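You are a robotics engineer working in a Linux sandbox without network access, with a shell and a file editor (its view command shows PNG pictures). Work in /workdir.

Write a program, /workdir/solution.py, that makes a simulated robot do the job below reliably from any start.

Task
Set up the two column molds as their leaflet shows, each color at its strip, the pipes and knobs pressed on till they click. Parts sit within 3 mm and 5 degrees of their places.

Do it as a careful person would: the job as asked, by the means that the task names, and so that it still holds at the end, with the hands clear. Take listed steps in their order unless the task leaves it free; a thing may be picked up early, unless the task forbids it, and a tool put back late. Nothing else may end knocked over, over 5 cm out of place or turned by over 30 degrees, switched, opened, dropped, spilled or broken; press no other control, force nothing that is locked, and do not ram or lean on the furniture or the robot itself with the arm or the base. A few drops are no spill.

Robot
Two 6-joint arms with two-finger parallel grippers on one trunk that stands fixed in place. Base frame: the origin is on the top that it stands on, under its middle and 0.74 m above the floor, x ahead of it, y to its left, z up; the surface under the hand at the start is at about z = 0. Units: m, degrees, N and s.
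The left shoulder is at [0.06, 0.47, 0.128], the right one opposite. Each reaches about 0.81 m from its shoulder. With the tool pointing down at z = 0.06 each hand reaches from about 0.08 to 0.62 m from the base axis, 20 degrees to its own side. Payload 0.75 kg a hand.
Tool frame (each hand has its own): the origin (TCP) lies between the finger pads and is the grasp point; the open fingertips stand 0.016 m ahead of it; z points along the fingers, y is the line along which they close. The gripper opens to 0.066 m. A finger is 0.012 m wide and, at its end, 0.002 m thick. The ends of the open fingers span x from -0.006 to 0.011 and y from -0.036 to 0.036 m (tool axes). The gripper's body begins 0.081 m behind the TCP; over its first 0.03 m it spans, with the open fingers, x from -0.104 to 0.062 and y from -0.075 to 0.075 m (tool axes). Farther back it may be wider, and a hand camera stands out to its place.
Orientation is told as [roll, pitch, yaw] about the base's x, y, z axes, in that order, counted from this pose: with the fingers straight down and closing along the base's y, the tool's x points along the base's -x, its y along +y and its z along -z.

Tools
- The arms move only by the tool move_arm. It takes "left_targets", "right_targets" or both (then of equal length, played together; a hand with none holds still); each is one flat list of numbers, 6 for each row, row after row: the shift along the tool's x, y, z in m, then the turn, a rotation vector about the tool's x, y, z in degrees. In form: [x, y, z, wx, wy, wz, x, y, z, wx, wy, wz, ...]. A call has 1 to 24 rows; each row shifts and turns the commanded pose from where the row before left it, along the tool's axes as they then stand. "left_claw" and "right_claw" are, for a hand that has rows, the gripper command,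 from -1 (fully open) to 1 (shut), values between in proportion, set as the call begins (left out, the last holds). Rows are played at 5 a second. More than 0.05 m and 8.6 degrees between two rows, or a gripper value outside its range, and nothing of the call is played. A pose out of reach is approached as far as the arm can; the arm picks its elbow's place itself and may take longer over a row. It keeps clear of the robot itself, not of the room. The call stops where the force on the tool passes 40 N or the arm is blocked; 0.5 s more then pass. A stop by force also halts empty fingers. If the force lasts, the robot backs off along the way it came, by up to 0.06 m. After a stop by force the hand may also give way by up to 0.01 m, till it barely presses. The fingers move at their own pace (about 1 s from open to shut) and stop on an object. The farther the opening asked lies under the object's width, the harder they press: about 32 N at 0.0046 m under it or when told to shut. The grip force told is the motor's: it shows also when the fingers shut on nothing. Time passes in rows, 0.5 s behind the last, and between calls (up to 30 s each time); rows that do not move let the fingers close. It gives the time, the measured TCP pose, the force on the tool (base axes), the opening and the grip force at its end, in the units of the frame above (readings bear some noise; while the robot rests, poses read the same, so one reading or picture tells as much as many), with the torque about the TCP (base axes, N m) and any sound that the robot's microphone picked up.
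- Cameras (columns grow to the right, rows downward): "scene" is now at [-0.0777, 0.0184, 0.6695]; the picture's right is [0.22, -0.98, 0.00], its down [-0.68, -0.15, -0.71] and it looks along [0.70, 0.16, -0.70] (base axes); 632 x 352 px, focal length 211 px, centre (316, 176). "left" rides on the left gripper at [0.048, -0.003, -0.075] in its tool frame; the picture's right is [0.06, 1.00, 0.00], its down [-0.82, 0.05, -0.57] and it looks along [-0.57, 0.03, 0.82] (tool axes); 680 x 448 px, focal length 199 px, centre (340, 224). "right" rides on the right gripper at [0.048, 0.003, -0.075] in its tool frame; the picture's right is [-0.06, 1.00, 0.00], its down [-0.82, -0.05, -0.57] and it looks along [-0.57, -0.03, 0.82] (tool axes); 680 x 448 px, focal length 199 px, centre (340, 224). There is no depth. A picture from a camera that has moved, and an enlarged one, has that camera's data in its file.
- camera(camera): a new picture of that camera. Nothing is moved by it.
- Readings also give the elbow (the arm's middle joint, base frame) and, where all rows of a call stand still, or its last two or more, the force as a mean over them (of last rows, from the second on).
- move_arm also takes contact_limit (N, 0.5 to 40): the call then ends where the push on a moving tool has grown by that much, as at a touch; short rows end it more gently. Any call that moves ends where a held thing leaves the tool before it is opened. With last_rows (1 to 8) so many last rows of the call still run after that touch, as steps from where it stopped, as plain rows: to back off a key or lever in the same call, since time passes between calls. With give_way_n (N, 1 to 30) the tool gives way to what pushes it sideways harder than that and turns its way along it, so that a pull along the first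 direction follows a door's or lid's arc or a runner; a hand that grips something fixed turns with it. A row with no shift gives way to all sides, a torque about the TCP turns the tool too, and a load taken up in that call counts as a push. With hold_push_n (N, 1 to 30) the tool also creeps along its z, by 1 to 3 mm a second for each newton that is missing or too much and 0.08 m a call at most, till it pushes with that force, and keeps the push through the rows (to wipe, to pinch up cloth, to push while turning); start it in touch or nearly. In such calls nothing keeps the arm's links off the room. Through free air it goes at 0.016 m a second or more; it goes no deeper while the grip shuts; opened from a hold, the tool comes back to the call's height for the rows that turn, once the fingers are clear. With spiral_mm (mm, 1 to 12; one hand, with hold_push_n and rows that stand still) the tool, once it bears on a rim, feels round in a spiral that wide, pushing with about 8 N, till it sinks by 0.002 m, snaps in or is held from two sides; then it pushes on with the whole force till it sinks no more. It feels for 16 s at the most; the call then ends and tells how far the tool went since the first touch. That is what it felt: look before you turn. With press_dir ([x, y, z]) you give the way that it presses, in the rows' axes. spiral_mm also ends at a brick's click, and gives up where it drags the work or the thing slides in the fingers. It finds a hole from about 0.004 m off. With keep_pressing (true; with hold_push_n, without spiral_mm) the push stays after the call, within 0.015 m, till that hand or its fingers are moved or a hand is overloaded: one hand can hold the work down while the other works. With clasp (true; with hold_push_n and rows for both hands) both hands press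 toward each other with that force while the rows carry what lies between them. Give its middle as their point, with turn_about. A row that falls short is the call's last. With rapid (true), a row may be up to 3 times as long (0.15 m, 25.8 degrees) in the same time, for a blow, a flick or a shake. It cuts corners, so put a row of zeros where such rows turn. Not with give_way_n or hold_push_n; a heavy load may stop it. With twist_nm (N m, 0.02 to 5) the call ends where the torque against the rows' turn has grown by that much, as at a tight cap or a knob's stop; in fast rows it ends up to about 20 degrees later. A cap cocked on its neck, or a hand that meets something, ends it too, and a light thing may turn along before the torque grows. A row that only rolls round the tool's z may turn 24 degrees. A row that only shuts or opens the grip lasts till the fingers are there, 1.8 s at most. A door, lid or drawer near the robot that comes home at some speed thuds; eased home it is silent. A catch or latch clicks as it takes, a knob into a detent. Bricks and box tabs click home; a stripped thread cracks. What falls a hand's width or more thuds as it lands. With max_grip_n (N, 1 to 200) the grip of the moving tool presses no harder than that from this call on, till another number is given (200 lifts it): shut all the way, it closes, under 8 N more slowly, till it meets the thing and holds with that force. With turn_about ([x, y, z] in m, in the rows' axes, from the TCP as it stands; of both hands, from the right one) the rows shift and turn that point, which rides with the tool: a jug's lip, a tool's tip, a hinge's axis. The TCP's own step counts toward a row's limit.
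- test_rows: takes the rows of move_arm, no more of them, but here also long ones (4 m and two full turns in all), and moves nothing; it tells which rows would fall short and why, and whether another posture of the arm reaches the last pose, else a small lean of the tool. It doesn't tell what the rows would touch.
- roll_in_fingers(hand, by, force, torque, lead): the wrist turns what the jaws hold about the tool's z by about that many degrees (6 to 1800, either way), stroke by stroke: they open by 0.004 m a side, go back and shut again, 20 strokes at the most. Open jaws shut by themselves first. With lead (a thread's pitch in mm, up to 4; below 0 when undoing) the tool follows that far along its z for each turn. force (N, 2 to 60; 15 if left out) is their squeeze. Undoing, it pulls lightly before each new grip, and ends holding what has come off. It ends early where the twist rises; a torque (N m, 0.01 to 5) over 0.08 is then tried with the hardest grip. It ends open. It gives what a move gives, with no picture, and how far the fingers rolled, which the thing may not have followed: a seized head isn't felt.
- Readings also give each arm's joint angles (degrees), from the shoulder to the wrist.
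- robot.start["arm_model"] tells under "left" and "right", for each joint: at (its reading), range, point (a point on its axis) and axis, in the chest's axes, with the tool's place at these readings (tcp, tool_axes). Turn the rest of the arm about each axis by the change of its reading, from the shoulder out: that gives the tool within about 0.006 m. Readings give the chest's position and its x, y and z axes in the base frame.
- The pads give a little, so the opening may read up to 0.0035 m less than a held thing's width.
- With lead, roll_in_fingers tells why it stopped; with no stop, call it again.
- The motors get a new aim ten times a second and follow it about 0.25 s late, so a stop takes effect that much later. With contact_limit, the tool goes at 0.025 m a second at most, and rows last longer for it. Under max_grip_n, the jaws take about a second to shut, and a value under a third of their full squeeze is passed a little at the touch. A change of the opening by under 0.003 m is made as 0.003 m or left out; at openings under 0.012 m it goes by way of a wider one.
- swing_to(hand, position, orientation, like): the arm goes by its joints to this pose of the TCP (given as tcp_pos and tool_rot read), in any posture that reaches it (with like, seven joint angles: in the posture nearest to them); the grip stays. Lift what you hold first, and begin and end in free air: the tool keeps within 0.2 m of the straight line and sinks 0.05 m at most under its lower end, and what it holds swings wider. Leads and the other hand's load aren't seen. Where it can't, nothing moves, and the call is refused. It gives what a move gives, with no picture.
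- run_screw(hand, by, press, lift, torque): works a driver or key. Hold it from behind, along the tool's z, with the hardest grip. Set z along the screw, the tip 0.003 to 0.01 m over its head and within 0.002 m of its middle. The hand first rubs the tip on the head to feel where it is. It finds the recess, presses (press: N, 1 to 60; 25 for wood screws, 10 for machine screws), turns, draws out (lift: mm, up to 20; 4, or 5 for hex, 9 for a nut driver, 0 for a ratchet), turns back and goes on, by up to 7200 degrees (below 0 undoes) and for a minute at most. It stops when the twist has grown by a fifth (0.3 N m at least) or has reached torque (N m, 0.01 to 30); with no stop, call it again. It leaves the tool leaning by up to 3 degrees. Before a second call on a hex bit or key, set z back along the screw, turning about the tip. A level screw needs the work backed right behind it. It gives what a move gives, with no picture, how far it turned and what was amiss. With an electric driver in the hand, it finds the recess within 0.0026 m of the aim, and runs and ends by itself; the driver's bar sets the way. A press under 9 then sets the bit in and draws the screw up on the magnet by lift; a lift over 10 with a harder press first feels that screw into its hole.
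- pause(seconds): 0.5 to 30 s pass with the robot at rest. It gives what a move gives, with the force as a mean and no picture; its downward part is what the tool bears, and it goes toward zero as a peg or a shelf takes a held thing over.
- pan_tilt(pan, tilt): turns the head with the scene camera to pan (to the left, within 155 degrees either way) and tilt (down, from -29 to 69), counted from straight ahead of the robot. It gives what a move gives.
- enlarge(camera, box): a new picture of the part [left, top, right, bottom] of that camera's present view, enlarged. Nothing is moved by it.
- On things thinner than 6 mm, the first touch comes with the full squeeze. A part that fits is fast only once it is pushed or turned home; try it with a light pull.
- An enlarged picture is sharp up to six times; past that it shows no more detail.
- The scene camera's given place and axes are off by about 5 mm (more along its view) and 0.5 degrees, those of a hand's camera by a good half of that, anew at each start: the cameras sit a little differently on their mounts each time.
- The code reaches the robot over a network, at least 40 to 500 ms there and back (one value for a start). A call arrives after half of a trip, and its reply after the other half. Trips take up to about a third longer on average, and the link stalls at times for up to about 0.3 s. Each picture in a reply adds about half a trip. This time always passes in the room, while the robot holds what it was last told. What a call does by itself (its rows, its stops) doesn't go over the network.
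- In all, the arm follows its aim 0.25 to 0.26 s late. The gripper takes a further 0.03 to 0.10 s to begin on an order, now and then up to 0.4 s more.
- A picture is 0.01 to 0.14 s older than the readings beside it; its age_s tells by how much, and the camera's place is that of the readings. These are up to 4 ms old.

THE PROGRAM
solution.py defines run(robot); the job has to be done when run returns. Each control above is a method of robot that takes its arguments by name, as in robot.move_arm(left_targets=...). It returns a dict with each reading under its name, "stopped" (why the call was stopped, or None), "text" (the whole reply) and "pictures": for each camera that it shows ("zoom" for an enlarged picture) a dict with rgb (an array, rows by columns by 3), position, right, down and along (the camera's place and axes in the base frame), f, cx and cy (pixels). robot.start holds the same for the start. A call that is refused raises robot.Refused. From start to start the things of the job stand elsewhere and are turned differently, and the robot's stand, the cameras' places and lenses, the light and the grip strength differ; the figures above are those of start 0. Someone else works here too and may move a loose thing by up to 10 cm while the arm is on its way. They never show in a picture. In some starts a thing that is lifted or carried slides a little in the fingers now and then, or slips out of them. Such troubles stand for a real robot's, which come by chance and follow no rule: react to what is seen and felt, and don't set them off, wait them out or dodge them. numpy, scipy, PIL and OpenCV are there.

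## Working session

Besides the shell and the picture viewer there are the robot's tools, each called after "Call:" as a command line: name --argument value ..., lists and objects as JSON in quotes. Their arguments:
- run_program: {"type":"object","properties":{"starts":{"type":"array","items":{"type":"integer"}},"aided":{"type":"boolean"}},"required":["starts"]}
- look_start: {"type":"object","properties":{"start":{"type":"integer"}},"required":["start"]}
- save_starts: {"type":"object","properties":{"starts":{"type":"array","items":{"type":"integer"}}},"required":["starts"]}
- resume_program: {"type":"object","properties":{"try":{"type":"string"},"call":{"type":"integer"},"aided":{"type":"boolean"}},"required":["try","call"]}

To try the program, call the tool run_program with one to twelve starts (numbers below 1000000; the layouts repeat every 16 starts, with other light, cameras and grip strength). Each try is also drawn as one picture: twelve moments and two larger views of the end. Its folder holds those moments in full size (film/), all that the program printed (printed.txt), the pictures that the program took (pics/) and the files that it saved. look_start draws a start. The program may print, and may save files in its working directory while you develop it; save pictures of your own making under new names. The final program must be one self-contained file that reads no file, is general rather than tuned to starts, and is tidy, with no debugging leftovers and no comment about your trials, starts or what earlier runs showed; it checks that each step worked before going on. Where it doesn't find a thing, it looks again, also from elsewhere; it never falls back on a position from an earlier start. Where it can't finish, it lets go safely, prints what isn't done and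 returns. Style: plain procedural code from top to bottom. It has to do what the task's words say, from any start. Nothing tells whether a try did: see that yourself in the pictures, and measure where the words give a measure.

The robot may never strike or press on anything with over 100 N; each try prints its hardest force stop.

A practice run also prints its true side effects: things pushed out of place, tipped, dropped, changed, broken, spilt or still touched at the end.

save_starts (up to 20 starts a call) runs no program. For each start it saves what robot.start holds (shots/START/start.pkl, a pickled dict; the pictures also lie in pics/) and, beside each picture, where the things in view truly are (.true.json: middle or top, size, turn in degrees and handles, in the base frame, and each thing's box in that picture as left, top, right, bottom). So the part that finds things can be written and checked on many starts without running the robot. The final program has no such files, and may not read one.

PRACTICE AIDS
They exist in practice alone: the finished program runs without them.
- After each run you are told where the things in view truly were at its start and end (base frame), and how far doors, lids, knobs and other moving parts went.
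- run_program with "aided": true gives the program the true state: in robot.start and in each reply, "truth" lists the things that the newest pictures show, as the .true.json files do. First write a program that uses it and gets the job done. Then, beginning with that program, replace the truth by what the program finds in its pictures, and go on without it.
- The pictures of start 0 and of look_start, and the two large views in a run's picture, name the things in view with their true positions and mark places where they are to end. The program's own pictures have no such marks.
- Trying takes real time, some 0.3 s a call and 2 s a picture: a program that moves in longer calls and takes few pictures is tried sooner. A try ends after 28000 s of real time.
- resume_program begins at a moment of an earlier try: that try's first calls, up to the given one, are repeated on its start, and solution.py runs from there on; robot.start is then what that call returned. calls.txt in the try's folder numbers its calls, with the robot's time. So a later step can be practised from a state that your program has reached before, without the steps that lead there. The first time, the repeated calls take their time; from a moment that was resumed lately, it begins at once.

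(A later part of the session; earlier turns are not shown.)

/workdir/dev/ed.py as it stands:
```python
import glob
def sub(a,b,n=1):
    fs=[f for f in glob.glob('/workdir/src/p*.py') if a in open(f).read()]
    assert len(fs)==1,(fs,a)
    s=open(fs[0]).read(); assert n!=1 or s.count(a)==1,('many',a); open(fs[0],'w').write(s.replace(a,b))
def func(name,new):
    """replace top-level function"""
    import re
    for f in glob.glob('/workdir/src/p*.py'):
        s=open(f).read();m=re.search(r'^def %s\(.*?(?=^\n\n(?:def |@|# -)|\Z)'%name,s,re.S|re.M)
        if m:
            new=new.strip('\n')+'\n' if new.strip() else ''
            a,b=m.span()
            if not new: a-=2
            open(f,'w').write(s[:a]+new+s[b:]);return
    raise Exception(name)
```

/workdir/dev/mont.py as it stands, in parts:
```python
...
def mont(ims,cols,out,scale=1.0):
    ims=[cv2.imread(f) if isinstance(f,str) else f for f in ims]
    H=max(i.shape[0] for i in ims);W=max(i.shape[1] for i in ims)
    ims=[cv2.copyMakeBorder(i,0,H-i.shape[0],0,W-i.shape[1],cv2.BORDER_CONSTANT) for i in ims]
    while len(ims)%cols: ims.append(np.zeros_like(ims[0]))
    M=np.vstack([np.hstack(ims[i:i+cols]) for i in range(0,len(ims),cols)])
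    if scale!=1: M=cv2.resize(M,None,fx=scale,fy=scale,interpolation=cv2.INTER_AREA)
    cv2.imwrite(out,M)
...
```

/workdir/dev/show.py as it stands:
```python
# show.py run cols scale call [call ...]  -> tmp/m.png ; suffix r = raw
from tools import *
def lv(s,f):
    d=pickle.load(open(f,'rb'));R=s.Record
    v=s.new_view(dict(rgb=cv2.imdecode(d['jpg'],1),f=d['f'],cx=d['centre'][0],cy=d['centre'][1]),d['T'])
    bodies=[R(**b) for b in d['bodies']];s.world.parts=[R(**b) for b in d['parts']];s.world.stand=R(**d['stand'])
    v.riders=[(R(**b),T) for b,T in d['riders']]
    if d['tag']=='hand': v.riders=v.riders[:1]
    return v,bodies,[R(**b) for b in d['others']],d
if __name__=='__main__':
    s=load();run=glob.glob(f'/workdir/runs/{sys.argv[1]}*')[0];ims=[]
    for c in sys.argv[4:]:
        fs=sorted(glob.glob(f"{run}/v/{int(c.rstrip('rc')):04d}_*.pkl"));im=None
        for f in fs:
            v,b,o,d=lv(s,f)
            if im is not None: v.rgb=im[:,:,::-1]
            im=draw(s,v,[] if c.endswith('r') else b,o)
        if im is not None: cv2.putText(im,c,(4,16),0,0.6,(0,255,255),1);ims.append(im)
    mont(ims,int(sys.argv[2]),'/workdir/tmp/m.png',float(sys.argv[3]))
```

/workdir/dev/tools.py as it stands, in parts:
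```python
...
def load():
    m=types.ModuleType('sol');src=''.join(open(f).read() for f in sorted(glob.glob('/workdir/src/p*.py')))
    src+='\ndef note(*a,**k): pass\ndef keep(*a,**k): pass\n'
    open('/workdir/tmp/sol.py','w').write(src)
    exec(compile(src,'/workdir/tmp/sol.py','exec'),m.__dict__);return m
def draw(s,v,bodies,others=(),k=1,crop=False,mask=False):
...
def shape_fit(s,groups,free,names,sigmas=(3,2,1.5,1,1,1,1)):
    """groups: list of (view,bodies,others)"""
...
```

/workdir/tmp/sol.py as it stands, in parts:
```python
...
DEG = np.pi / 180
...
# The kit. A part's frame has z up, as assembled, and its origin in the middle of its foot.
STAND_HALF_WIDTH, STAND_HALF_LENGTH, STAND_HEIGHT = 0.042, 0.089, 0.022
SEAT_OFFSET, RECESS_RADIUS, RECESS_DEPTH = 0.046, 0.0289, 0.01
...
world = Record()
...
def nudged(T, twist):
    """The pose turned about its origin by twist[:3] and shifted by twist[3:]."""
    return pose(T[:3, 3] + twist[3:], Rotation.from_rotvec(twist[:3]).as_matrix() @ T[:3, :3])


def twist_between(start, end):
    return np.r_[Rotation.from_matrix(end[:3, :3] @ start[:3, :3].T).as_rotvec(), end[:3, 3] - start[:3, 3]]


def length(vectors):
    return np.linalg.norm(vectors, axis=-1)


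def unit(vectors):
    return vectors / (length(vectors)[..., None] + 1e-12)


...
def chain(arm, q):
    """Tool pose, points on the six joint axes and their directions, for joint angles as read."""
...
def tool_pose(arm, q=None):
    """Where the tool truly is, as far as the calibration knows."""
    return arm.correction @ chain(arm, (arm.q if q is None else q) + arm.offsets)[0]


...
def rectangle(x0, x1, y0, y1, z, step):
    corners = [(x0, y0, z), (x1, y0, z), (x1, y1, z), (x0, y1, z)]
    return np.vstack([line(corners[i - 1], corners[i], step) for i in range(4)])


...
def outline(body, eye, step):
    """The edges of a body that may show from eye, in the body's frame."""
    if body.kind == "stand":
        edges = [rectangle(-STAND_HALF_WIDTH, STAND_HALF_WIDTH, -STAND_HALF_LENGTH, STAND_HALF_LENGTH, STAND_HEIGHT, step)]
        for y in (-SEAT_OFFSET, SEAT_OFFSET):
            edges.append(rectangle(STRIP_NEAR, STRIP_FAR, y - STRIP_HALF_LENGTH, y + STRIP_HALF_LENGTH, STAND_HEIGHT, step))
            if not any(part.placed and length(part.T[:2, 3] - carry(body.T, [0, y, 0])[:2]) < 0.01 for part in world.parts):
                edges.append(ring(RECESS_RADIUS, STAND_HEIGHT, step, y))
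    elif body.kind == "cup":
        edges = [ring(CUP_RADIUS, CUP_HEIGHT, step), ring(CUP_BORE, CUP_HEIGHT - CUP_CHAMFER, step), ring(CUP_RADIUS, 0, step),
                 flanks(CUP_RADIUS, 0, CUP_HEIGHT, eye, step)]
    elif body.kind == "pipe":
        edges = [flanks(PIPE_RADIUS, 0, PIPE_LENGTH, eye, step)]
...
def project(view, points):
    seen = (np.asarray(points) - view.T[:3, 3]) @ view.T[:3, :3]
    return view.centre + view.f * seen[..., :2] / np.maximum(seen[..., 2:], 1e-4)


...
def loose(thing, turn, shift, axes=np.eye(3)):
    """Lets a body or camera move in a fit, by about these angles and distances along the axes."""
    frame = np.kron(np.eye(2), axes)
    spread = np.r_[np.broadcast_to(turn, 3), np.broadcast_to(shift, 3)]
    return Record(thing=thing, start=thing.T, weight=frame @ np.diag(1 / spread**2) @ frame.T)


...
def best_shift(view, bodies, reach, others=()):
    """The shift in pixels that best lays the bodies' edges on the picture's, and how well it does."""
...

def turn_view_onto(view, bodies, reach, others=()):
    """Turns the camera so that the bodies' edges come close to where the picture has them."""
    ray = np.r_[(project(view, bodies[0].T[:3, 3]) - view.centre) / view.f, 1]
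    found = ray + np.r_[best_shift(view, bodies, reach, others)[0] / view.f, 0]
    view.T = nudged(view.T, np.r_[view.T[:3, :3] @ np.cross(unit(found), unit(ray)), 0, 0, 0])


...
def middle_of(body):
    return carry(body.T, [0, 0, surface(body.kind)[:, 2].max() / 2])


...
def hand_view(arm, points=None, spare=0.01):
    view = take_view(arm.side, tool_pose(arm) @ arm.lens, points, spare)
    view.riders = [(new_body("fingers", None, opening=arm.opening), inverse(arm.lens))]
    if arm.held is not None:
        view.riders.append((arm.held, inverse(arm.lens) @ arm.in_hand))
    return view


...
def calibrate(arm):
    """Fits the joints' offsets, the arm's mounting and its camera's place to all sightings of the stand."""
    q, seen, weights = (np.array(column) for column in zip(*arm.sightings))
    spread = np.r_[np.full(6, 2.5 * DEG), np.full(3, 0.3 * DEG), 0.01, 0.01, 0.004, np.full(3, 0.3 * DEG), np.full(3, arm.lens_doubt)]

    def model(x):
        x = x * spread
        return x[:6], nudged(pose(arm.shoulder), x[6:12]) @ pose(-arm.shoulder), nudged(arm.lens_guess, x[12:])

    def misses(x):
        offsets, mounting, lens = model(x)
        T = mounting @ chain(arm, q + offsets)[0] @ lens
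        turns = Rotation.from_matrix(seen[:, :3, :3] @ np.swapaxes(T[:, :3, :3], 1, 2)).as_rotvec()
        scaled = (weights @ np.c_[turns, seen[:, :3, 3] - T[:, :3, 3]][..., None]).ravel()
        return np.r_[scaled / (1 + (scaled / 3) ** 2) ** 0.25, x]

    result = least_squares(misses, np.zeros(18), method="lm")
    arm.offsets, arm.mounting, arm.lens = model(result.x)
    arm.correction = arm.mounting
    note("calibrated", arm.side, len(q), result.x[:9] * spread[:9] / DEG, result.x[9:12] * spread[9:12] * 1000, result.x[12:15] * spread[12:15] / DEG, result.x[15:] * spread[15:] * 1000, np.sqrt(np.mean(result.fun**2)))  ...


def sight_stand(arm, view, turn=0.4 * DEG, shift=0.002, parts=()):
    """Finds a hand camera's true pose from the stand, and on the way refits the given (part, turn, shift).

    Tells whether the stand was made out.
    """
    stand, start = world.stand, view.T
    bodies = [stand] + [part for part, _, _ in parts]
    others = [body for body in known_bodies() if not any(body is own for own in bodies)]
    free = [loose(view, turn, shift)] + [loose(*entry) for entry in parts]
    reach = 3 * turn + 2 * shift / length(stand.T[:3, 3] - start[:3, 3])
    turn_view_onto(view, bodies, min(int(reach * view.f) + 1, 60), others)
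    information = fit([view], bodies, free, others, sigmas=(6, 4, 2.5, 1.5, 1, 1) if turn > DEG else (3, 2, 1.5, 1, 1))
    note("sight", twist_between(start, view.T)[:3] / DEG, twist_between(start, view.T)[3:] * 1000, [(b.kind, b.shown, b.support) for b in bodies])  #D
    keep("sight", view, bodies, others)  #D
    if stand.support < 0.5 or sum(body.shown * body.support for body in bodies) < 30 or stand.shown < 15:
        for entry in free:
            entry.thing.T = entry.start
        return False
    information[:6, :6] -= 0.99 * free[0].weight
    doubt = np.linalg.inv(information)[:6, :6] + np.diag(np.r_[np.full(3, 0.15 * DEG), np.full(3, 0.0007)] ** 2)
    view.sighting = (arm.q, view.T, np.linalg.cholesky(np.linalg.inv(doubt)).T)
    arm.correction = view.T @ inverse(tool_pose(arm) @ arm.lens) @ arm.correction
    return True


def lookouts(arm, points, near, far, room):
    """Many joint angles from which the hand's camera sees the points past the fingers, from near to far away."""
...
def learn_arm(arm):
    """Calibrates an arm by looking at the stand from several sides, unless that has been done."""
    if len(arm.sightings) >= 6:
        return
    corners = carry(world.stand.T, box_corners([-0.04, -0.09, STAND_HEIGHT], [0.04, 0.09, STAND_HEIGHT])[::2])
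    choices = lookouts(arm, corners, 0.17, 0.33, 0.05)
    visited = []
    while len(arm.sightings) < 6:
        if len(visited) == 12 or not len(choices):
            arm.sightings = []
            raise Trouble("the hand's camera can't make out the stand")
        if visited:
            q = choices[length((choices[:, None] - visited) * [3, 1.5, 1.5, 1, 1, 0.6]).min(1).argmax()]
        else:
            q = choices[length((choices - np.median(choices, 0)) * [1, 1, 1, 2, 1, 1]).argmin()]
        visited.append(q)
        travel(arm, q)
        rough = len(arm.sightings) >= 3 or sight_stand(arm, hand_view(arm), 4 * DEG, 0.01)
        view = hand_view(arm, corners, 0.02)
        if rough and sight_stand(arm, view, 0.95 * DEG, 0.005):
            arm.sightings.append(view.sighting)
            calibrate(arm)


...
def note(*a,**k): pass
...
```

View /workdir/tmp/m.png

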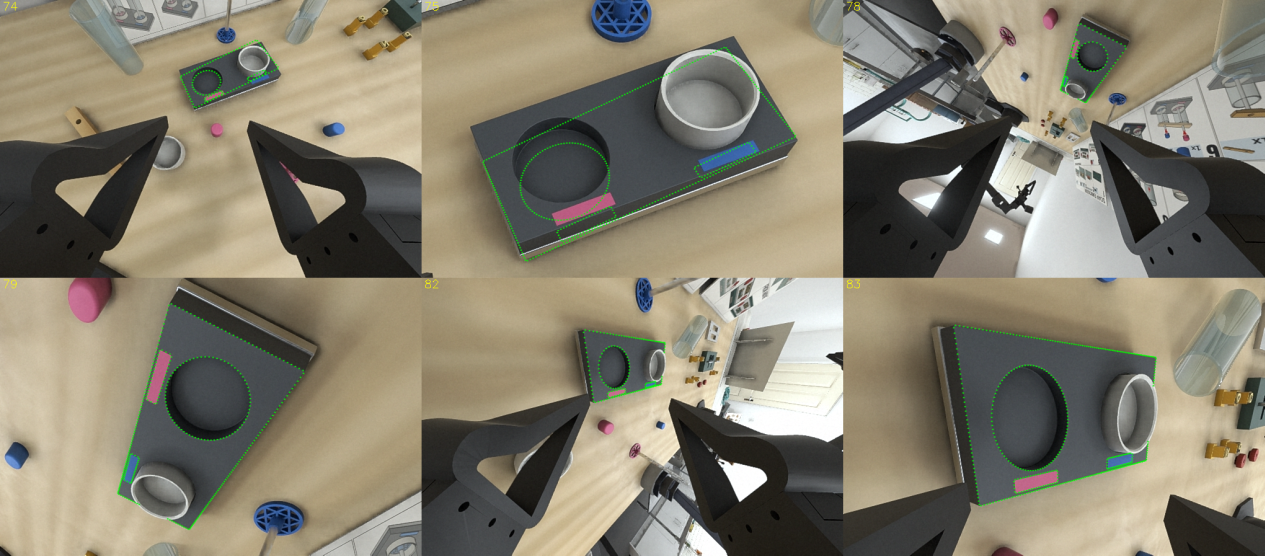

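```bash
cd /workdir; for d in runs/019_* runs/020_* runs/02[89]_*; do awk -v d=$(basename $d) '$2=="sight"{l=$NF; sub(/\)\)/,"",l); p=l} $2=="calibrated"{if($4==1)s=d" "$3; s=s" "p"/"$NF; if($4==6 && $NF>0.8)print s}' $d/log.txt; done; grep -h calibrated runs/028_start4/log.txt runs/028_start31/log.txt | awk '$4==6' | cut -c1-200
```

```text
019_start0 right 1.00/0.222 0.92/0.77 0.84/1.12 0.98/1.40 0.85/1.51 0.89/1.57
019_start2 right 0.85/0.219 0.680/1.70 0.75/2.12 0.81/2.07 0.85/2.06 0.78/1.98
019_start4 left 0.623/0.522 0.76/1.58 0.92/1.81 0.99/1.81 0.98/1.78 0.92/1.75
019_start4 right 0.91/0.332 0.76/0.75 0.90/1.07 0.86/1.22 0.90/1.34 0.86/1.34
019_start6 right 0.84/0.156 0.88/0.96 0.96/1.11 0.95/1.22 0.96/1.20 0.90/1.15
020_start10 right 0.82/0.380 0.74/1.12 0.99/1.46 0.89/1.59 0.70/1.55 0.70/1.57
020_start15 left 0.559/0.71 0.97/1.83 0.99/1.91 0.97/1.85 0.97/1.85 1.00/1.75
020_start15 right 0.83/0.247 0.86/0.95 0.85/1.38 0.87/1.41 0.84/1.49 0.77/1.54
020_start9 right 0.77/0.168 0.96/1.67 0.82/1.77 0.84/1.75 0.97/1.85 0.71/1.79
028_start22 right 0.97/0.123 0.97/0.78 0.97/0.90 0.96/0.91 0.96/0.89 0.91/0.86
028_start26 right 0.92/0.253 1.00/0.90 0.94/0.99 0.96/1.01 1.00/0.99 0.88/0.96
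028_start31 left 0.530/0.372 0.96/1.42 0.97/1.96 1.00/2.18 1.00/2.06 1.00/1.96
028_start4 left 0.85/0.421 0.73/1.27 1.00/1.39 1.00/1.37 1.00/1.37 1.00/1.39
028_start4 right 0.79/0.424 0.98/1.58 0.90/1.93 0.84/1.81 0.81/1.73 0.94/1.87
029_start16 right 1.00/0.197 0.89/0.77 0.97/1.10 0.98/1.20 1.00/1.21 1.00/1.17
029_start19 left 0.519/0.642 0.98/2.29 0.99/2.50 0.617/2.53 0.80/2.53 1.00/2.56
029_start25 right 0.95/0.339 0.90/0.632 0.98/0.97 0.93/1.06 0.89/1.17 0.93/1.15
029_start28 right 0.93/0.456 0.84/0.84 0.99/1.08 0.83/1.17 0.81/1.34 0.89/1.39
34 calibrated left 6 [0.3 -1.0 0.1 1.5 -2.8 4.1 0.7 0.4 -0.0] [-14.4 -0.8 0.0] [-0.022 -0.386 0.012] [1.1 -0.6 0.5] 1.39
177 calibrated right 6 [-1.2 0.8 -0.9 3.4 1.4 0.7 -0.1 -0.3 -0.0] [-9.3 1.5 1.6] [-0.463 -0.047 0.193] [0.2 -1.3 0.6] 1.87
37 calibrated left 6 [1.4 -0.2 -0.4 -4.0 -2.5 -2.5 0.2 0.1 -0.0] [-7.0 -6.4 -2.1] [-0.094 -0.053 0.062] [0.79 -0.20 0.39] 1.96
```

```bash
cd /workdir/dev; cat > t23.py <<'EOF'
from show import *
s=load()
for run,side,cp in(('029_start16','right','screen_blue'),('028_start4','right','knob_blue'),('020_start9','right','knob_blue'),('028_start26','right','bar_None'),('028_start4','left','knob_blue')):
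    d=pickle.load(open(f'/workdir/runs/{run}/cp_{cp}.pkl','rb'))[0];arm=d['arms'][side];print(run,side,(arm.offsets/s.DEG).round(1),s.twist_between(arm.lens_guess,arm.lens)[3:]*1000)
    for q,T,W in arm.sightings:
        m=s.twist_between(arm.mounting@s.chain(arm,q+arm.offsets)[0]@arm.lens,T)
        print('  ',(q/s.DEG).round(0),(m[:3]/s.DEG).round(2),(m[3:]*1000).round(1),np.linalg.norm(W@m).round(1))
EOF
python3 t23.py; grep -E 'sight|calibrated right' ../runs/029_start16/log.txt | grep -B2 'calibrated right' | grep sight | cut -c1-100
```

```text
029_start16 right [ 0.1  1.  -0.5 -0.9  0.  -1.7] [ 0.129 -0.337 -0.36 ]
   [49. 16. 86.  5. 59. 37.] [ 0.14 -0.09 -0.02] [-0.4 -0.1 -0.4] 1.1
   [ 82.   7. 111. -63.  49. -82.] [-0.2  -0.96 -0.07] [-1.6  5.9 -4.4] 10.9
   [  50.   16.   88.   29.   42. -138.] [ 0.18  0.11 -0.01] [ 0.8 -0.9 -0. ] 1.7
   [ 32.  18.  88.  60.  68. 146.] [-0.33  0.19  0.18] [0.4 1.3 1.6] 3.0
   [ 64.  20.  66. -15.  65. 159.] [0.38 0.37 0.09] [ 2.4 -1.9  0.4] 2.2
   [ 48.   3. 112.  35.  29. 164.] [0.12 0.15 0.02] [ 0.2 -0.8 -0.4] 1.5
028_start4 right [-1.2  0.8 -0.9  3.4  1.4  0.7] [ 0.244 -1.299  0.621]
   [69. 10. 86. -8. 57. -9.] [1.16 0.53 0.56] [10.6 -2.3 -9.6] 17.0
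   [ 28.  27.  82.  63.  80. 101.] [0.41 0.05 0.11] [-0.9 -6.2 -0.4] 8.5
   [  41.    9.   92.   56.   52. -158.] [-0.94  0.01 -0.19] [0.6 3.9 2.5] 7.4
   [ 44.  34.  49.  11.  83. -13.] [ 0.03  0.46 -0.02] [ 0.9  1.1 -1.2] 1.8
   [  73.   27.   57.  -17.   75. -128.] [ 0.21 -0.5   0.09] [-0.9 -1.  -1.4] 2.3
   [56. 15. 73. 17. 63. 58.] [-0.54 -1.11 -0.16] [-6.8 -0.4  0.4] 8.2
020_start9 right [-0.  -0.9  1.  -1.8  2.7 -0.2] [-0.189 -0.533  0.515]
   [ 44.  31.  62.  33.  66. -89.] [ 1.01 -0.49 -0.56] [-11.9  -0.5  -6.9] 17.6
   [ 77.   2. 101. -22.  34.  65.] [ 0.04  0.16 -0.06] [ 0.7 -5.5  0.4] 7.4
   [ 35.  16.  93.  56.  67. 131.] [-0.14  0.14  0.01] [ 1.2  5.2 -1.2] 6.9
   [  62.   -6.  112.   22.   27. -139.] [-0.21 -0.17  0.1 ] [-0.4  1.   1.8] 2.8
   [  67.   26.   56.    8.   74. -142.] [-0.52  0.32  0.02] [ 1.7 -5.6  0.9] 8.3
   [39. 21. 79. 34. 79. 15.] [ 0.08  0.55 -0.03] [ 1.8  0.5 -1.3] 2.5
028_start26 right [-0.4  0.5 -0.9  3.   2.9 -1.1] [0.168 0.158 0.468]
   [ 58.  38.  34.   2.  76. -92.] [ 0.78 -1.59 -0.03] [-9.2 -1.9 -2.6] 8.2
   [ 79.  34.  51. -37.  79.  77.] [-0.12  0.   -0.07] [0.2 0.  0.3] 0.9
   [  40.   15.   91.   53.   51. -152.] [-0.14  0.12  0.08] [ 0.5 -0.   0.4] 1.4
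   [ 34.  27.  72.  53.  74. -10.] [ 0.04  0.01 -0.01] [-1.   0.1  0.3] 1.2
   [60. 28. 51.  2. 65. 88.] [0.35 0.22 0.1 ] [ 1.4 -1.7 -0.2] 1.9
   [  73.   29.   57.  -14.   66. -125.] [-0.16 -0.09 -0.05] [-0.   0.9  0.3] 1.2
028_start4 left [ 0.3 -1.   0.1  1.5 -2.8  4.1] [ 1.093 -0.611  0.492]
   [ 86. -15. 118. -40.  60. -89.] [ 0.03  0.77 -0.27] [4.3 0.7 3.8] 6.4
   [ 25.   3.  98.  31.  67. -89.] [ 0.94  0.19 -0.01] [ 1.1 -8.2  0.8] 11.6
   [ 75.  -5. 127. -66.  36. 133.] [-0.02 -0.28  0.22] [-0.9 -0.7 -0.3] 2.5
   [ 63.  -5. 105.   1.  51.  27.] [-0.2  -0.18 -0.1 ] [-0.2 -0.5 -0.2] 2.0
   [  49.   -1.   92.   -6.   74. -137.] [-0.06 -0.21  0.13] [-0.7  1.  -0.4] 1.7
   [ 73.  21.  91. -43.  73.  93.] [0.12 0.26 0.1 ] [-0.3  0.6 -0.5] 2.3
96 sight [-0.4 -1.9 1.9] [6.8 -0.2 -3.9] ((stand 106 0.93))
97 sight [-0.174 0.403 -0.058] [1.0 -0.0 1.7] ((stand 349 1.00))
100 sight [-0.7 -1.6 -0.7] [-1.1 6.9 -4.2] ((stand 108 0.89))
101 sight [0.095 0.018 0.122] [0.165 -0.408 0.018] ((stand 384 0.89))
103 sight [-0.3 1.9 1.1] [-0.1 -1.1 -0.7] ((stand 115 0.97))
104 sight [0.088 0.087 -0.006] [0.323 -0.125 -0.572] ((stand 373 0.97))
107 sight [-0.8 0.9 0.5] [1.2 2.9 2.1] ((stand 255 0.98))
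109 sight [0.76 0.39 0.23] [2.9 -3.9 1.2] ((stand 230 1.00))
111 sight [0.230 0.210 0.019] [0.4 -1.8 -1.0] ((stand 296 1.00))
```

```bash
cd /workdir/dev; grep -h -E 'calibrated right (1|2|3|6)' ../runs/028_start4/log.txt ../runs/020_start9/log.txt ../runs/028_start26/log.txt | cut -c1-24 | tr '\n' ';'; cat > show2.py <<'EOF'
# show2.py cols scale run:call[r] ...
from show import *
s=load();ims=[]
for a in sys.argv[3:]:
    r,c=a.split(':');run=glob.glob(f'/workdir/runs/{r}*')[0];im=None
    for f in sorted(glob.glob(f"{run}/v/{int(c.rstrip('r')):04d}_*.pkl")):
        v,b,o,d=lv(s,f)
        if im is not None: v.rgb=im[:,:,::-1]
        im=draw(s,v,[] if c.endswith('r') else b,o)
    if im is not None: cv2.putText(im,a,(4,16),0,0.6,(0,255,255),1);ims.append(im)
mont(ims,int(sys.argv[1]),'/workdir/tmp/m.png',float(sys.argv[2]))
EOF
c1=$(grep 'calibrated right 1' ../runs/028_start4/log.txt | cut -d' ' -f1); c2=$(grep 'calibrated right 1' ../runs/020_start9/log.txt | cut -d' ' -f1); c3=$(grep 'calibrated right 1' ../runs/028_start26/log.txt | cut -d' ' -f1); python3 show2.py 2 0.95 029_start16:101 028_start4:$c1 020_start9:$c2 028_start26:$c3
```

```text
162 calibrated right 1 [;166 calibrated right 2 [;170 calibrated right 3 [;177 calibrated right 6 [;177 calibrated right 1 [;180 calibrated right 2 [;183 calibrated right 3 [;191 calibrated right 6 [;110 calibrated right 1 [;113 calibrated right 2 [;117 calibrated right 3 [;124 calibrated right 6 [;
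```

View /workdir/tmp/m.png

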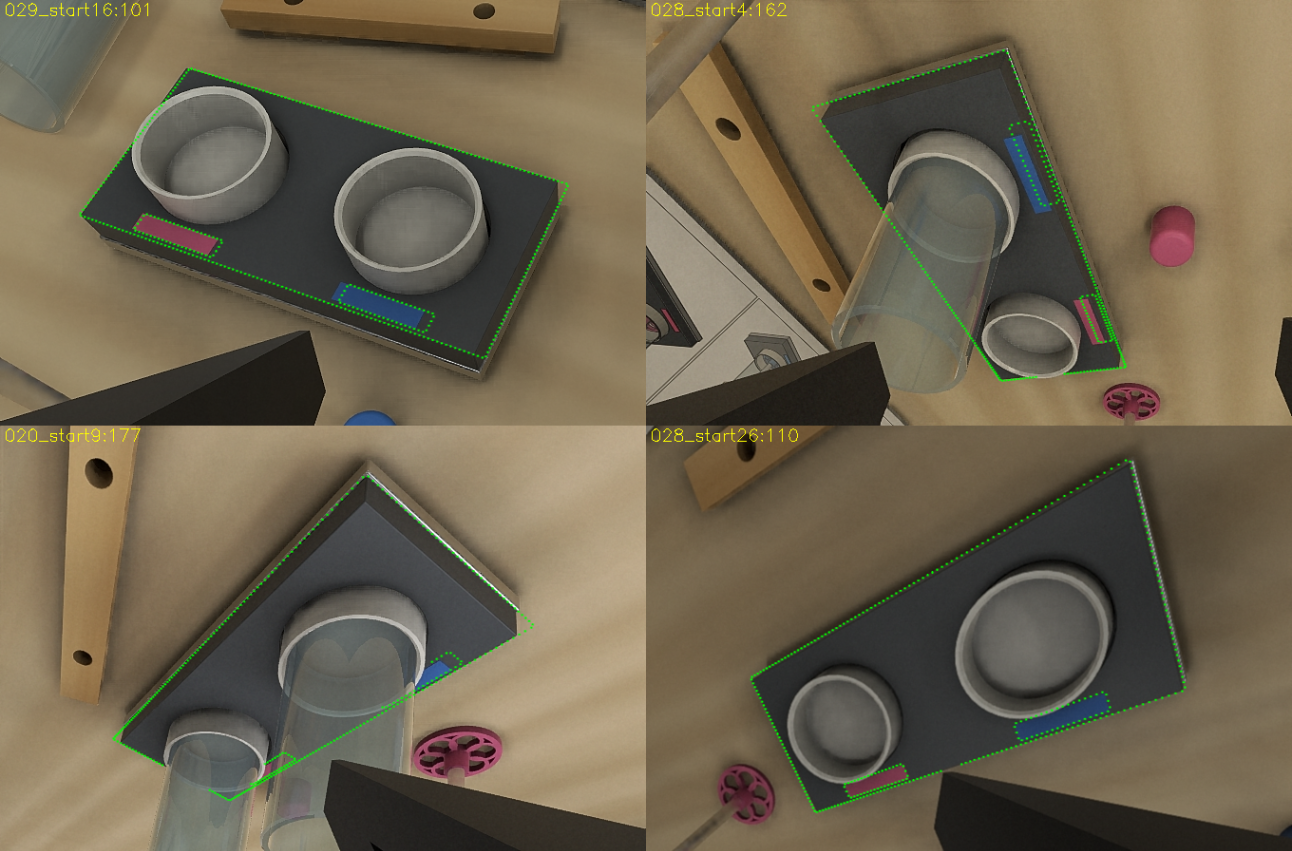

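```bash
cd /workdir && cat > tmp/e2.py <<'EOF'
import sys; sys.path.insert(0,'/workdir/dev')
from ed import *
sub('''STAND_HALF_WIDTH, STAND_HALF_LENGTH, STAND_HEIGHT = 0.042, 0.089, 0.022''','''STAND_HALF_WIDTH, STAND_HALF_LENGTH, STAND_HEIGHT, PLINTH_HEIGHT = 0.042, 0.089, 0.022, 0.008''')
sub('''        edges = [rectangle(-STAND_HALF_WIDTH, STAND_HALF_WIDTH, -STAND_HALF_LENGTH, STAND_HALF_LENGTH, STAND_HEIGHT, step)]
''','''        edges = [rectangle(-STAND_HALF_WIDTH, STAND_HALF_WIDTH, -STAND_HALF_LENGTH, STAND_HALF_LENGTH, z, step)
                 for z in (STAND_HEIGHT, PLINTH_HEIGHT)]
''')
EOF
python3 tmp/e2.py; cd dev; cat > t24.py <<'EOF'
from show import *
s=load()
for h0 in (0.006,0.008,0.010):
  for run,cs in(('029_start19',(79,83,92)),('029_start16',(97,109,111))):
    s.PLINTH_HEIGHT=h0;G=[];F=[]
    for c in cs:
        v,b,o,d=lv(s,glob.glob(f'/workdir/runs/{run}/v/{c:04d}_sight.pkl')[0]);G.append((v,b,o));F.append(s.loose(v,0.1*s.DEG,0.0005))
    shape_fit(s,G,F,['PLINTH_HEIGHT'],sigmas=(4,3,2,1.5,1,1,1))
v,b,o,d=lv(s,glob.glob(f'/workdir/runs/029_start19/v/0079_sight.pkl')[0]);a=draw(s,v,b,o,2)[:450,400:1100]
v,b,o,d=lv(s,glob.glob(f'/workdir/runs/029_start16/v/0097_sight.pkl')[0]);c=draw(s,v,b,o,1)
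mont([a,c],2,'/workdir/tmp/m.png',1)
EOF
python3 t24.py
```

```text
med 0.232 {'PLINTH_HEIGHT': 6.55}
med 0.209 {'PLINTH_HEIGHT': 8.89}
med 0.219 {'PLINTH_HEIGHT': 9.06}
med 0.205 {'PLINTH_HEIGHT': 8.92}
med 0.219 {'PLINTH_HEIGHT': 9.06}
med 0.203 {'PLINTH_HEIGHT': 8.91}
```

View /workdir/tmp/m.png

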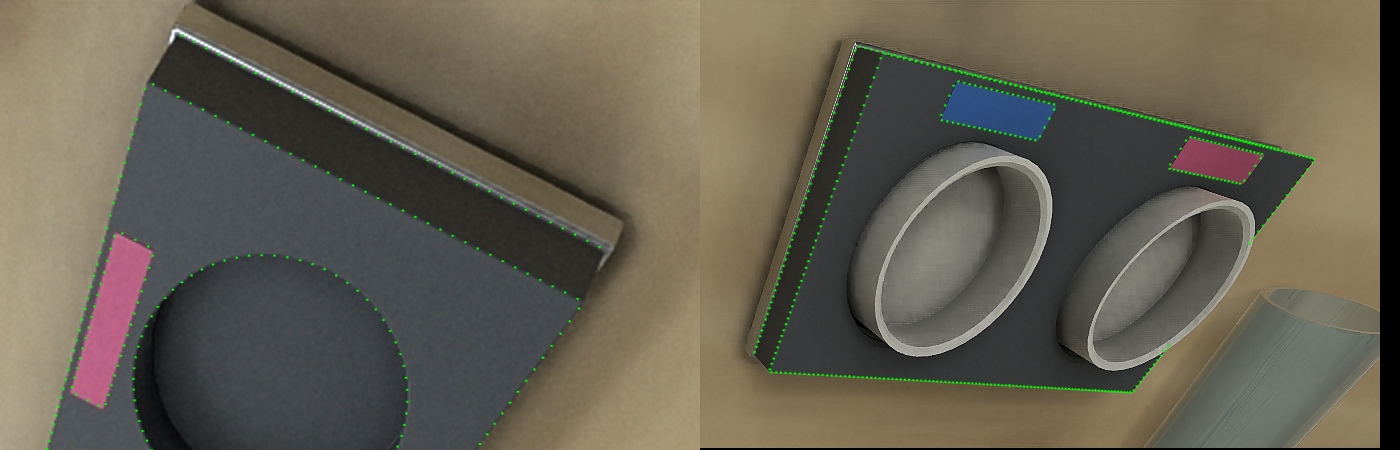

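```bash
cd /workdir && cat > tmp/e3.py <<'EOF'
import sys; sys.path.insert(0,'/workdir/dev')
from ed import *
sub('0.042, 0.089, 0.022, 0.008','0.042, 0.089, 0.022, 0.009')
func('turn_view_onto','''
def turn_view_onto(view, bodies, turn, shift, others):
    """Turns a camera that may be off by about this angle and distance so that the bodies' edges come close to the picture's."""
    start, trials = view.T, []
    sight = bodies[0].T[:3, 3] - start[:3, 3]
    reach = min(int((3 * turn + 2 * shift / length(sight)) * view.f) + 1, 60)
    for roll in np.linspace(-2.5 * turn, 2.5 * turn, 9) if turn > DEG else [0]:
        view.T = nudged(start, np.r_[roll * unit(sight), 0, 0, 0])
        pixels, score = best_shift(view, bodies, reach, others)
        ray = np.r_[(project(view, bodies[0].T[:3, 3]) - view.centre) / view.f, 1]
        swing = np.cross(unit(ray + np.r_[pixels / view.f, 0]), unit(ray))
        trials.append((score, nudged(view.T, np.r_[view.T[:3, :3] @ swing, 0, 0, 0])))
    view.T = max(trials, key=lambda trial: trial[0])[1]
''')
sub('''    reach = 3 * turn + 2 * shift / length(stand.T[:3, 3] - start[:3, 3])
    turn_view_onto(view, bodies, min(int(reach * view.f) + 1, 60), others)
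''','''    turn_view_onto(view, bodies, turn, shift, others)
''')
sub('''    """Fits the joints' offsets, the arm's mounting and its camera's place to all sightings of the stand."""
''','''    """Fits the joints' offsets, the arm's mounting and its camera's place to the sightings of the stand.

    A sighting that is at odds with the others is dropped.
    """
''')
sub('''    result = least_squares(misses, np.zeros(18), method="lm")
''','''    result = least_squares(misses, np.zeros(18), method="lm")
    discord = length(result.fun[:-18].reshape(-1, 6))
    if len(q) > 3 and discord.max() > 4:
        note("dropped", discord)  #D
        arm.sightings.pop(discord.argmax())
        return calibrate(arm)
''')
sub('''        rough = len(arm.sightings) >= 3 or sight_stand(arm, hand_view(arm), 4 * DEG, 0.01)
        view = hand_view(arm, corners, 0.02)
        if rough and sight_stand(arm, view, 0.95 * DEG, 0.005):
''','''        rough = len(arm.sightings) >= 3 or sight_stand(arm, hand_view(arm), 4 * DEG, 0.01, cups)
        view = hand_view(arm, corners, 0.02)
        if rough and sight_stand(arm, view, 0.95 * DEG, 0.005, cups) and world.stand.support > 0.8:
''')
sub('''    choices = lookouts(arm, corners, 0.17, 0.33, 0.05)
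    visited = []
''','''    choices, visited = lookouts(arm, corners, 0.17, 0.33, 0.05), []
    cups = [(part, 1e-4, [0.0004, 0.0004, 0.0001]) for part in world.parts if part.placed and part.kind == "cup"]
''')
EOF
python3 tmp/e3.py; cd dev; cat > t25.py <<'EOF'
from show import *
import time
s=load();DEG=s.DEG
runs=sorted(glob.glob('/workdir/runs/019_*')+glob.glob('/workdir/runs/020_*')+glob.glob('/workdir/runs/02[89]_*'))[int(sys.argv[1])::2]
for run in runs:
    w=pickle.load(open(run+'/cp_cup_blue.pkl','rb'))[0];vars(s.world).update(w)
    L=[l.split() for l in open(run+'/log.txt')]
    for side in('left','right'):
        idx=[i for i,l in enumerate(L) if l[1:3]==['calibrated',side]][:6]
        if not idx: continue
        i0=max(i for i in range(idx[0]) if L[i][1]=='plan')
        arm=w['arms'][side];out=[];rough=True;t0=time.time()
        for l in L[i0:idx[-1]]:
            if l[1]!='sight': continue
            v,b,o,d=lv(s,glob.glob(f'{run}/v/{int(l[0]):04d}_sight.pkl')[0]);s.world.arms=w['arms']
            whole=v.f<215 and abs(v.f-w['cameras'][side].f)<0.5
            if whole or not lastwhole: arm.correction=arm.mounting;rough=True
            lastwhole=whole
            arm.q=d['arms'][side]['q'];v.T=s.tool_pose(arm)@arm.lens
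            cups=[(p,1e-4,[0.0004,0.0004,0.0001]) for p in s.world.parts if p.placed and p.kind=='cup']
            if whole: rough=s.sight_stand(arm,v,4*DEG,0.01,cups);out.append('r%.2f'%s.world.stand.support)
            else:
                ok=rough and s.sight_stand(arm,v,0.95*DEG,0.005,cups) and s.world.stand.support>0.8;out.append('%.2f'%s.world.stand.support)
                if ok:
                    arm.sightings.append(v.sighting);n=len(arm.sightings);s.calibrate(arm)
                    if len(arm.sightings)<n: out.append('DROP')
        res=[np.linalg.norm(W@s.twist_between(arm.mounting@s.chain(arm,q+arm.offsets)[0]@arm.lens,T)) for q,T,W in arm.sightings]
        print(run[-11:],side,' '.join(out),'n',len(res),'max %.1f'%max(res,default=0),'old',L[idx[-1]][-1],flush=True)
EOF
(OMP_NUM_THREADS=1 python3 t25.py 0 > ../tmp/a.txt 2>&1 & OMP_NUM_THREADS=1 python3 t25.py 1 > ../tmp/b.txt 2>&1; wait); cat ../tmp/a.txt ../tmp/b.txt
```

```text
/019_start0 left r0.92 1.00 r0.94 1.00 r0.97 1.00 1.00 0.92 1.00 n 6 max 2.2 old 0.520
/019_start0 right r1.00 1.00 r0.84 0.95 r0.94 0.92 1.00 1.00 0.99 n 6 max 1.4 old 1.57
/019_start3 left r0.96 r0.98 1.00 r0.98 1.00 r0.96 0.96 r0.86 1.00 1.00 1.00 1.00 n 7 max 2.0 old 0.609
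/019_start3 right r0.94 0.96 r0.96 0.99 r0.98 0.99 0.95 0.99 0.99 n 6 max 1.6 old 0.507
/019_start6 left r0.98 0.98 r0.96 1.00 r0.99 1.00 1.00 1.00 1.00 n 6 max 1.9 old 0.450
/019_start6 right r0.92 1.00 r0.88 1.00 r0.87 0.93 0.98 0.99 0.92 n 6 max 1.9 old 1.15
020_start10 left r0.96 0.99 r0.98 1.00 r0.99 1.00 1.00 0.96 0.99 n 6 max 1.7 old 0.369
020_start10 right r0.87 0.98 r0.95 0.93 r0.92 0.97 0.97 0.94 0.93 n 6 max 3.8 old 1.57
020_start12 left r0.94 1.00 r0.97 1.00 r0.97 0.98 1.00 1.00 1.00 n 6 max 1.6 old 0.443
020_start12 right r0.92 0.99 r0.84 0.92 r0.96 0.94 0.99 0.97 0.98 n 6 max 2.0 old 0.558
020_start14 left r0.95 0.96 r0.96 0.99 r0.90 1.00 0.98 1.00 0.94 n 6 max 2.0 old 0.529
020_start14 right r0.92 0.94 r0.98 0.99 r0.88 0.91 1.00 0.94 0.94 n 6 max 2.1 old 0.478
/020_start5 left r1.00 1.00 r0.97 0.96 r0.95 1.00 0.98 1.00 0.99 n 6 max 1.9 old 0.506
028_start11 left r0.83 0.98 r0.85 0.96 r0.93 0.99 0.92 0.98 0.99 n 6 max 1.5 old 0.529
028_start21 left r0.94 1.00 r0.97 0.96 r0.96 0.97 0.99 1.00 1.00 n 6 max 1.7 old 0.480
028_start23 left r0.94 1.00 r0.99 0.91 r0.94 0.99 1.00 1.00 1.00 n 6 max 3.4 old 0.688
028_start23 right r0.88 0.89 r0.96 0.98 r0.90 0.99 0.99 0.99 0.99 n 6 max 2.2 old 0.334
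028_start31 left r0.79 1.00 r0.93 0.97 r0.95 0.98 1.00 1.00 0.99 n 6 max 1.3 old 1.96
029_start16 left r0.95 0.99 r0.97 1.00 r0.94 1.00 0.98 0.96 1.00 n 6 max 1.8 old 0.452
029_start16 right r0.96 1.00 r0.96 0.99 r0.98 1.00 0.99 1.00 1.00 n 6 max 1.7 old 1.17
029_start19 left r0.95 1.00 r0.98 1.00 r0.97 0.99 r0.98 0.99 0.99 1.00 0.94 1.00 n 8 max 2.7 old 2.56
029_start19 right r0.97 0.99 r1.00 1.00 r0.98 1.00 1.00 1.00 1.00 n 6 max 1.2 old 0.390
029_start25 left r0.93 1.00 r0.98 1.00 r0.98 1.00 0.98 0.98 1.00 n 6 max 2.6 old 0.513
029_start25 right r0.85 0.99 r0.86 0.94 r0.91 0.98 0.98 0.97 0.99 n 6 max 2.1 old 1.15
029_start29 left r0.96 1.00 r0.99 1.00 r0.99 1.00 1.00 1.00 1.00 n 6 max 1.6 old 0.435
/019_start2 left r0.91 0.99 r0.96 1.00 r0.95 1.00 1.00 0.99 1.00 n 6 max 1.6 old 0.419
/019_start2 right r0.91 1.00 r0.91 0.99 r0.98 1.00 0.99 0.93 0.99 n 6 max 0.9 old 1.98
/019_start4 left r0.98 1.00 r0.98 0.93 r0.90 0.99 0.99 1.00 1.00 n 6 max 1.0 old 1.75
/019_start4 right r0.95 0.98 r0.92 0.97 r0.92 0.99 0.96 0.99 0.99 n 6 max 1.3 old 1.34
/019_start8 left r0.95 0.98 r0.99 1.00 r0.96 1.00 1.00 1.00 1.00 n 6 max 1.0 old 0.376
020_start11 left r0.84 0.99 r0.87 0.97 r0.91 0.92 0.91 0.99 0.99 n 6 max 2.0 old 0.512
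020_start11 right r0.90 0.92 r0.89 0.92 r0.85 0.88 0.92 0.92 0.94 n 6 max 2.8 old 0.71
020_start13 left r0.92 1.00 r0.87 1.00 r0.86 0.99 0.99 1.00 1.00 n 6 max 1.8 old 0.473
020_start15 left r0.94 1.00 r0.96 1.00 r0.93 1.00 1.00 0.99 1.00 n 6 max 1.1 old 1.75
020_start15 right r0.93 0.99 r0.93 0.97 r0.81 0.90 0.99 0.99 0.97 n 6 max 1.8 old 1.54
/020_start9 left r0.99 1.00 r0.96 1.00 r0.94 1.00 1.00 1.00 1.00 n 6 max 1.2 old 0.460
/020_start9 right r0.97 0.96 r0.88 0.98 r0.94 0.91 0.97 0.98 0.97 n 6 max 1.9 old 1.79
028_start17 left r0.94 1.00 r0.95 0.90 r0.93 1.00 1.00 1.00 1.00 DROP n 5 max 1.5 old 0.623
028_start22 left r0.94 1.00 r0.97 0.99 r0.99 1.00 1.00 1.00 1.00 n 6 max 1.3 old 0.488
028_start22 right r0.91 0.99 r0.90 0.97 r0.91 0.92 0.97 0.97 0.89 n 6 max 1.4 old 0.86
028_start26 left r0.97 0.97 r0.99 1.00 r0.98 1.00 1.00 1.00 1.00 n 6 max 1.5 old 0.452
028_start26 right r0.99 0.93 r0.85 1.00 r0.95 0.98 0.97 0.99 0.91 n 6 max 3.2 old 0.96
/028_start4 left r0.98 1.00 r0.99 0.94 r0.91 0.99 1.00 1.00 1.00 n 6 max 2.8 old 1.39
/028_start4 right r0.92 0.96 r0.96 0.98 r0.97 0.99 0.96 0.99 0.99 n 6 max 2.2 old 1.87
029_start18 left r0.98 0.97 r0.75 1.00 r0.98 1.00 1.00 1.00 1.00 n 6 max 3.6 old 0.380
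029_start18 right r0.83 0.94 r0.96 0.98 r0.98 0.98 0.99 0.97 0.96 n 6 max 2.9 old 0.539
029_start24 left r0.97 1.00 r0.99 1.00 r0.96 1.00 1.00 1.00 1.00 n 6 max 1.9 old 0.379
029_start24 right r0.92 0.98 r0.94 0.95 r0.89 0.96 0.97 0.92 0.96 n 6 max 1.6 old 0.481
029_start28 left r0.83 0.99 r0.87 0.99 r0.89 0.94 0.94 0.96 0.99 n 6 max 2.1 old 0.569
029_start28 right r0.84 0.98 r0.95 0.99 r0.98 1.00 0.98 0.99 0.93 n 6 max 1.9 old 1.39
029_start30 left r0.89 0.96 r0.87 0.99 r0.90 0.97 1.00 0.97 1.00 n 6 max 2.4 old 0.480
029_start30 right r0.92 0.95 r0.93 0.97 r0.99 1.00 0.99 1.00 0.94 n 6 max 1.9 old 0.428
```

```bash
cd /workdir/dev; for r in 16 19 24 25 28 30; do echo "== $r"; awk '/FAULT screen/{on=1} on&&/ search screen/{if(n++<4)print}' ../runs/029_start$r/log.txt | cut -c1-100; done; cat > t26.py <<'EOF'
from show import *
s=load();ims=[]
for r,c in((16,220),(19,524),(24,261),(25,283),(28,211),(30,313)):
    f=[f for f in sorted(glob.glob(f'/workdir/runs/029_start{r}/v/*_overview.pkl')) if int(f.split('/')[-1][:4])>c][0]
    v,b,o,d=lv(s,f);x=[p for p in b if p.kind=='screen' and p.fell][0];im=draw(s,v,[x],b,2)
    u=(s.project(v,s.middle_of(x))*2).astype(int);im=cv2.getRectSubPix(im,(420,320),tuple(map(float,u)));cv2.putText(im,str(r),(4,16),0,0.6,(0,255,255),1);ims.append(im);print(f)
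mont(ims,3,'/workdir/tmp/m.png',1)
EOF
python3 t26.py
```

```text
== 16
228 search screen blue [0.323 0.017 0.013] 97.00 0.93 0.93 45.13
232 search screen blue [0.323 0.017 0.013] 97.00 0.77 0.92 31.46
233 search screen blue [0.323 0.017 0.013] 97.01 0.75 0.90 29.54
234 search screen blue [0.323 0.017 0.013] 97.01 0.690 0.84 27.45
== 19
531 search screen pink [0.052 0.102 0.013] 97.00 0.90 0.90 52.66
535 search screen pink [0.052 0.102 0.013] 97.00 0.73 0.88 34.43
536 search screen pink [0.052 0.102 0.013] 97.00 0.80 0.95 34.80
537 search screen pink [0.052 0.102 0.013] 97.00 0.82 0.97 22.91
== 24
268 search screen pink [0.385 0.490 0.071] 0.000 0.250 0.250 -11.29
269 search screen pink [0.390 0.547 0.013] 97.02 0.98 0.98 41.83
273 search screen pink [0.385 0.490 0.071] 0.001 0.219 0.219 -13.64
274 search screen pink [0.390 0.547 0.013] 97.02 0.82 0.97 29.90
== 25
290 search screen pink [0.162 0.188 0.013] 97.03 0.96 0.96 58.87
294 search screen pink [0.162 0.188 0.013] 97.02 0.78 0.93 39.97
295 search screen pink [0.162 0.188 0.013] 97.03 0.81 0.96 42.63
296 search screen pink [0.162 0.188 0.013] 97.02 0.79 0.94 40.89
== 28
219 search screen blue [0.280 -0.059 0.013] 97.01 0.97 0.97 49.18
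223 search screen blue [0.280 -0.059 0.013] 97.01 0.82 0.97 36.29
224 search screen blue [0.280 -0.059 0.013] 97.01 0.80 0.95 35.45
225 search screen blue [0.281 -0.059 0.013] 97.01 0.74 0.89 32.67
== 30
321 search screen blue [0.319 -0.125 0.013] 97.02 1.00 1.00 38.59
325 search screen blue [0.319 -0.125 0.013] 97.02 0.85 1.00 28.94
326 search screen blue [0.319 -0.125 0.013] 97.02 0.84 0.99 29.94
327 search screen blue [0.319 -0.125 0.013] 97.02 0.83 0.98 29.62
/workdir/runs/029_start16/v/0228_overview.pkl
/workdir/runs/029_start19/v/0531_overview.pkl
/workdir/runs/029_start24/v/0269_overview.pkl
/workdir/runs/029_start25/v/0290_overview.pkl
/workdir/runs/029_start28/v/0219_overview.pkl
/workdir/runs/029_start30/v/0321_overview.pkl
```

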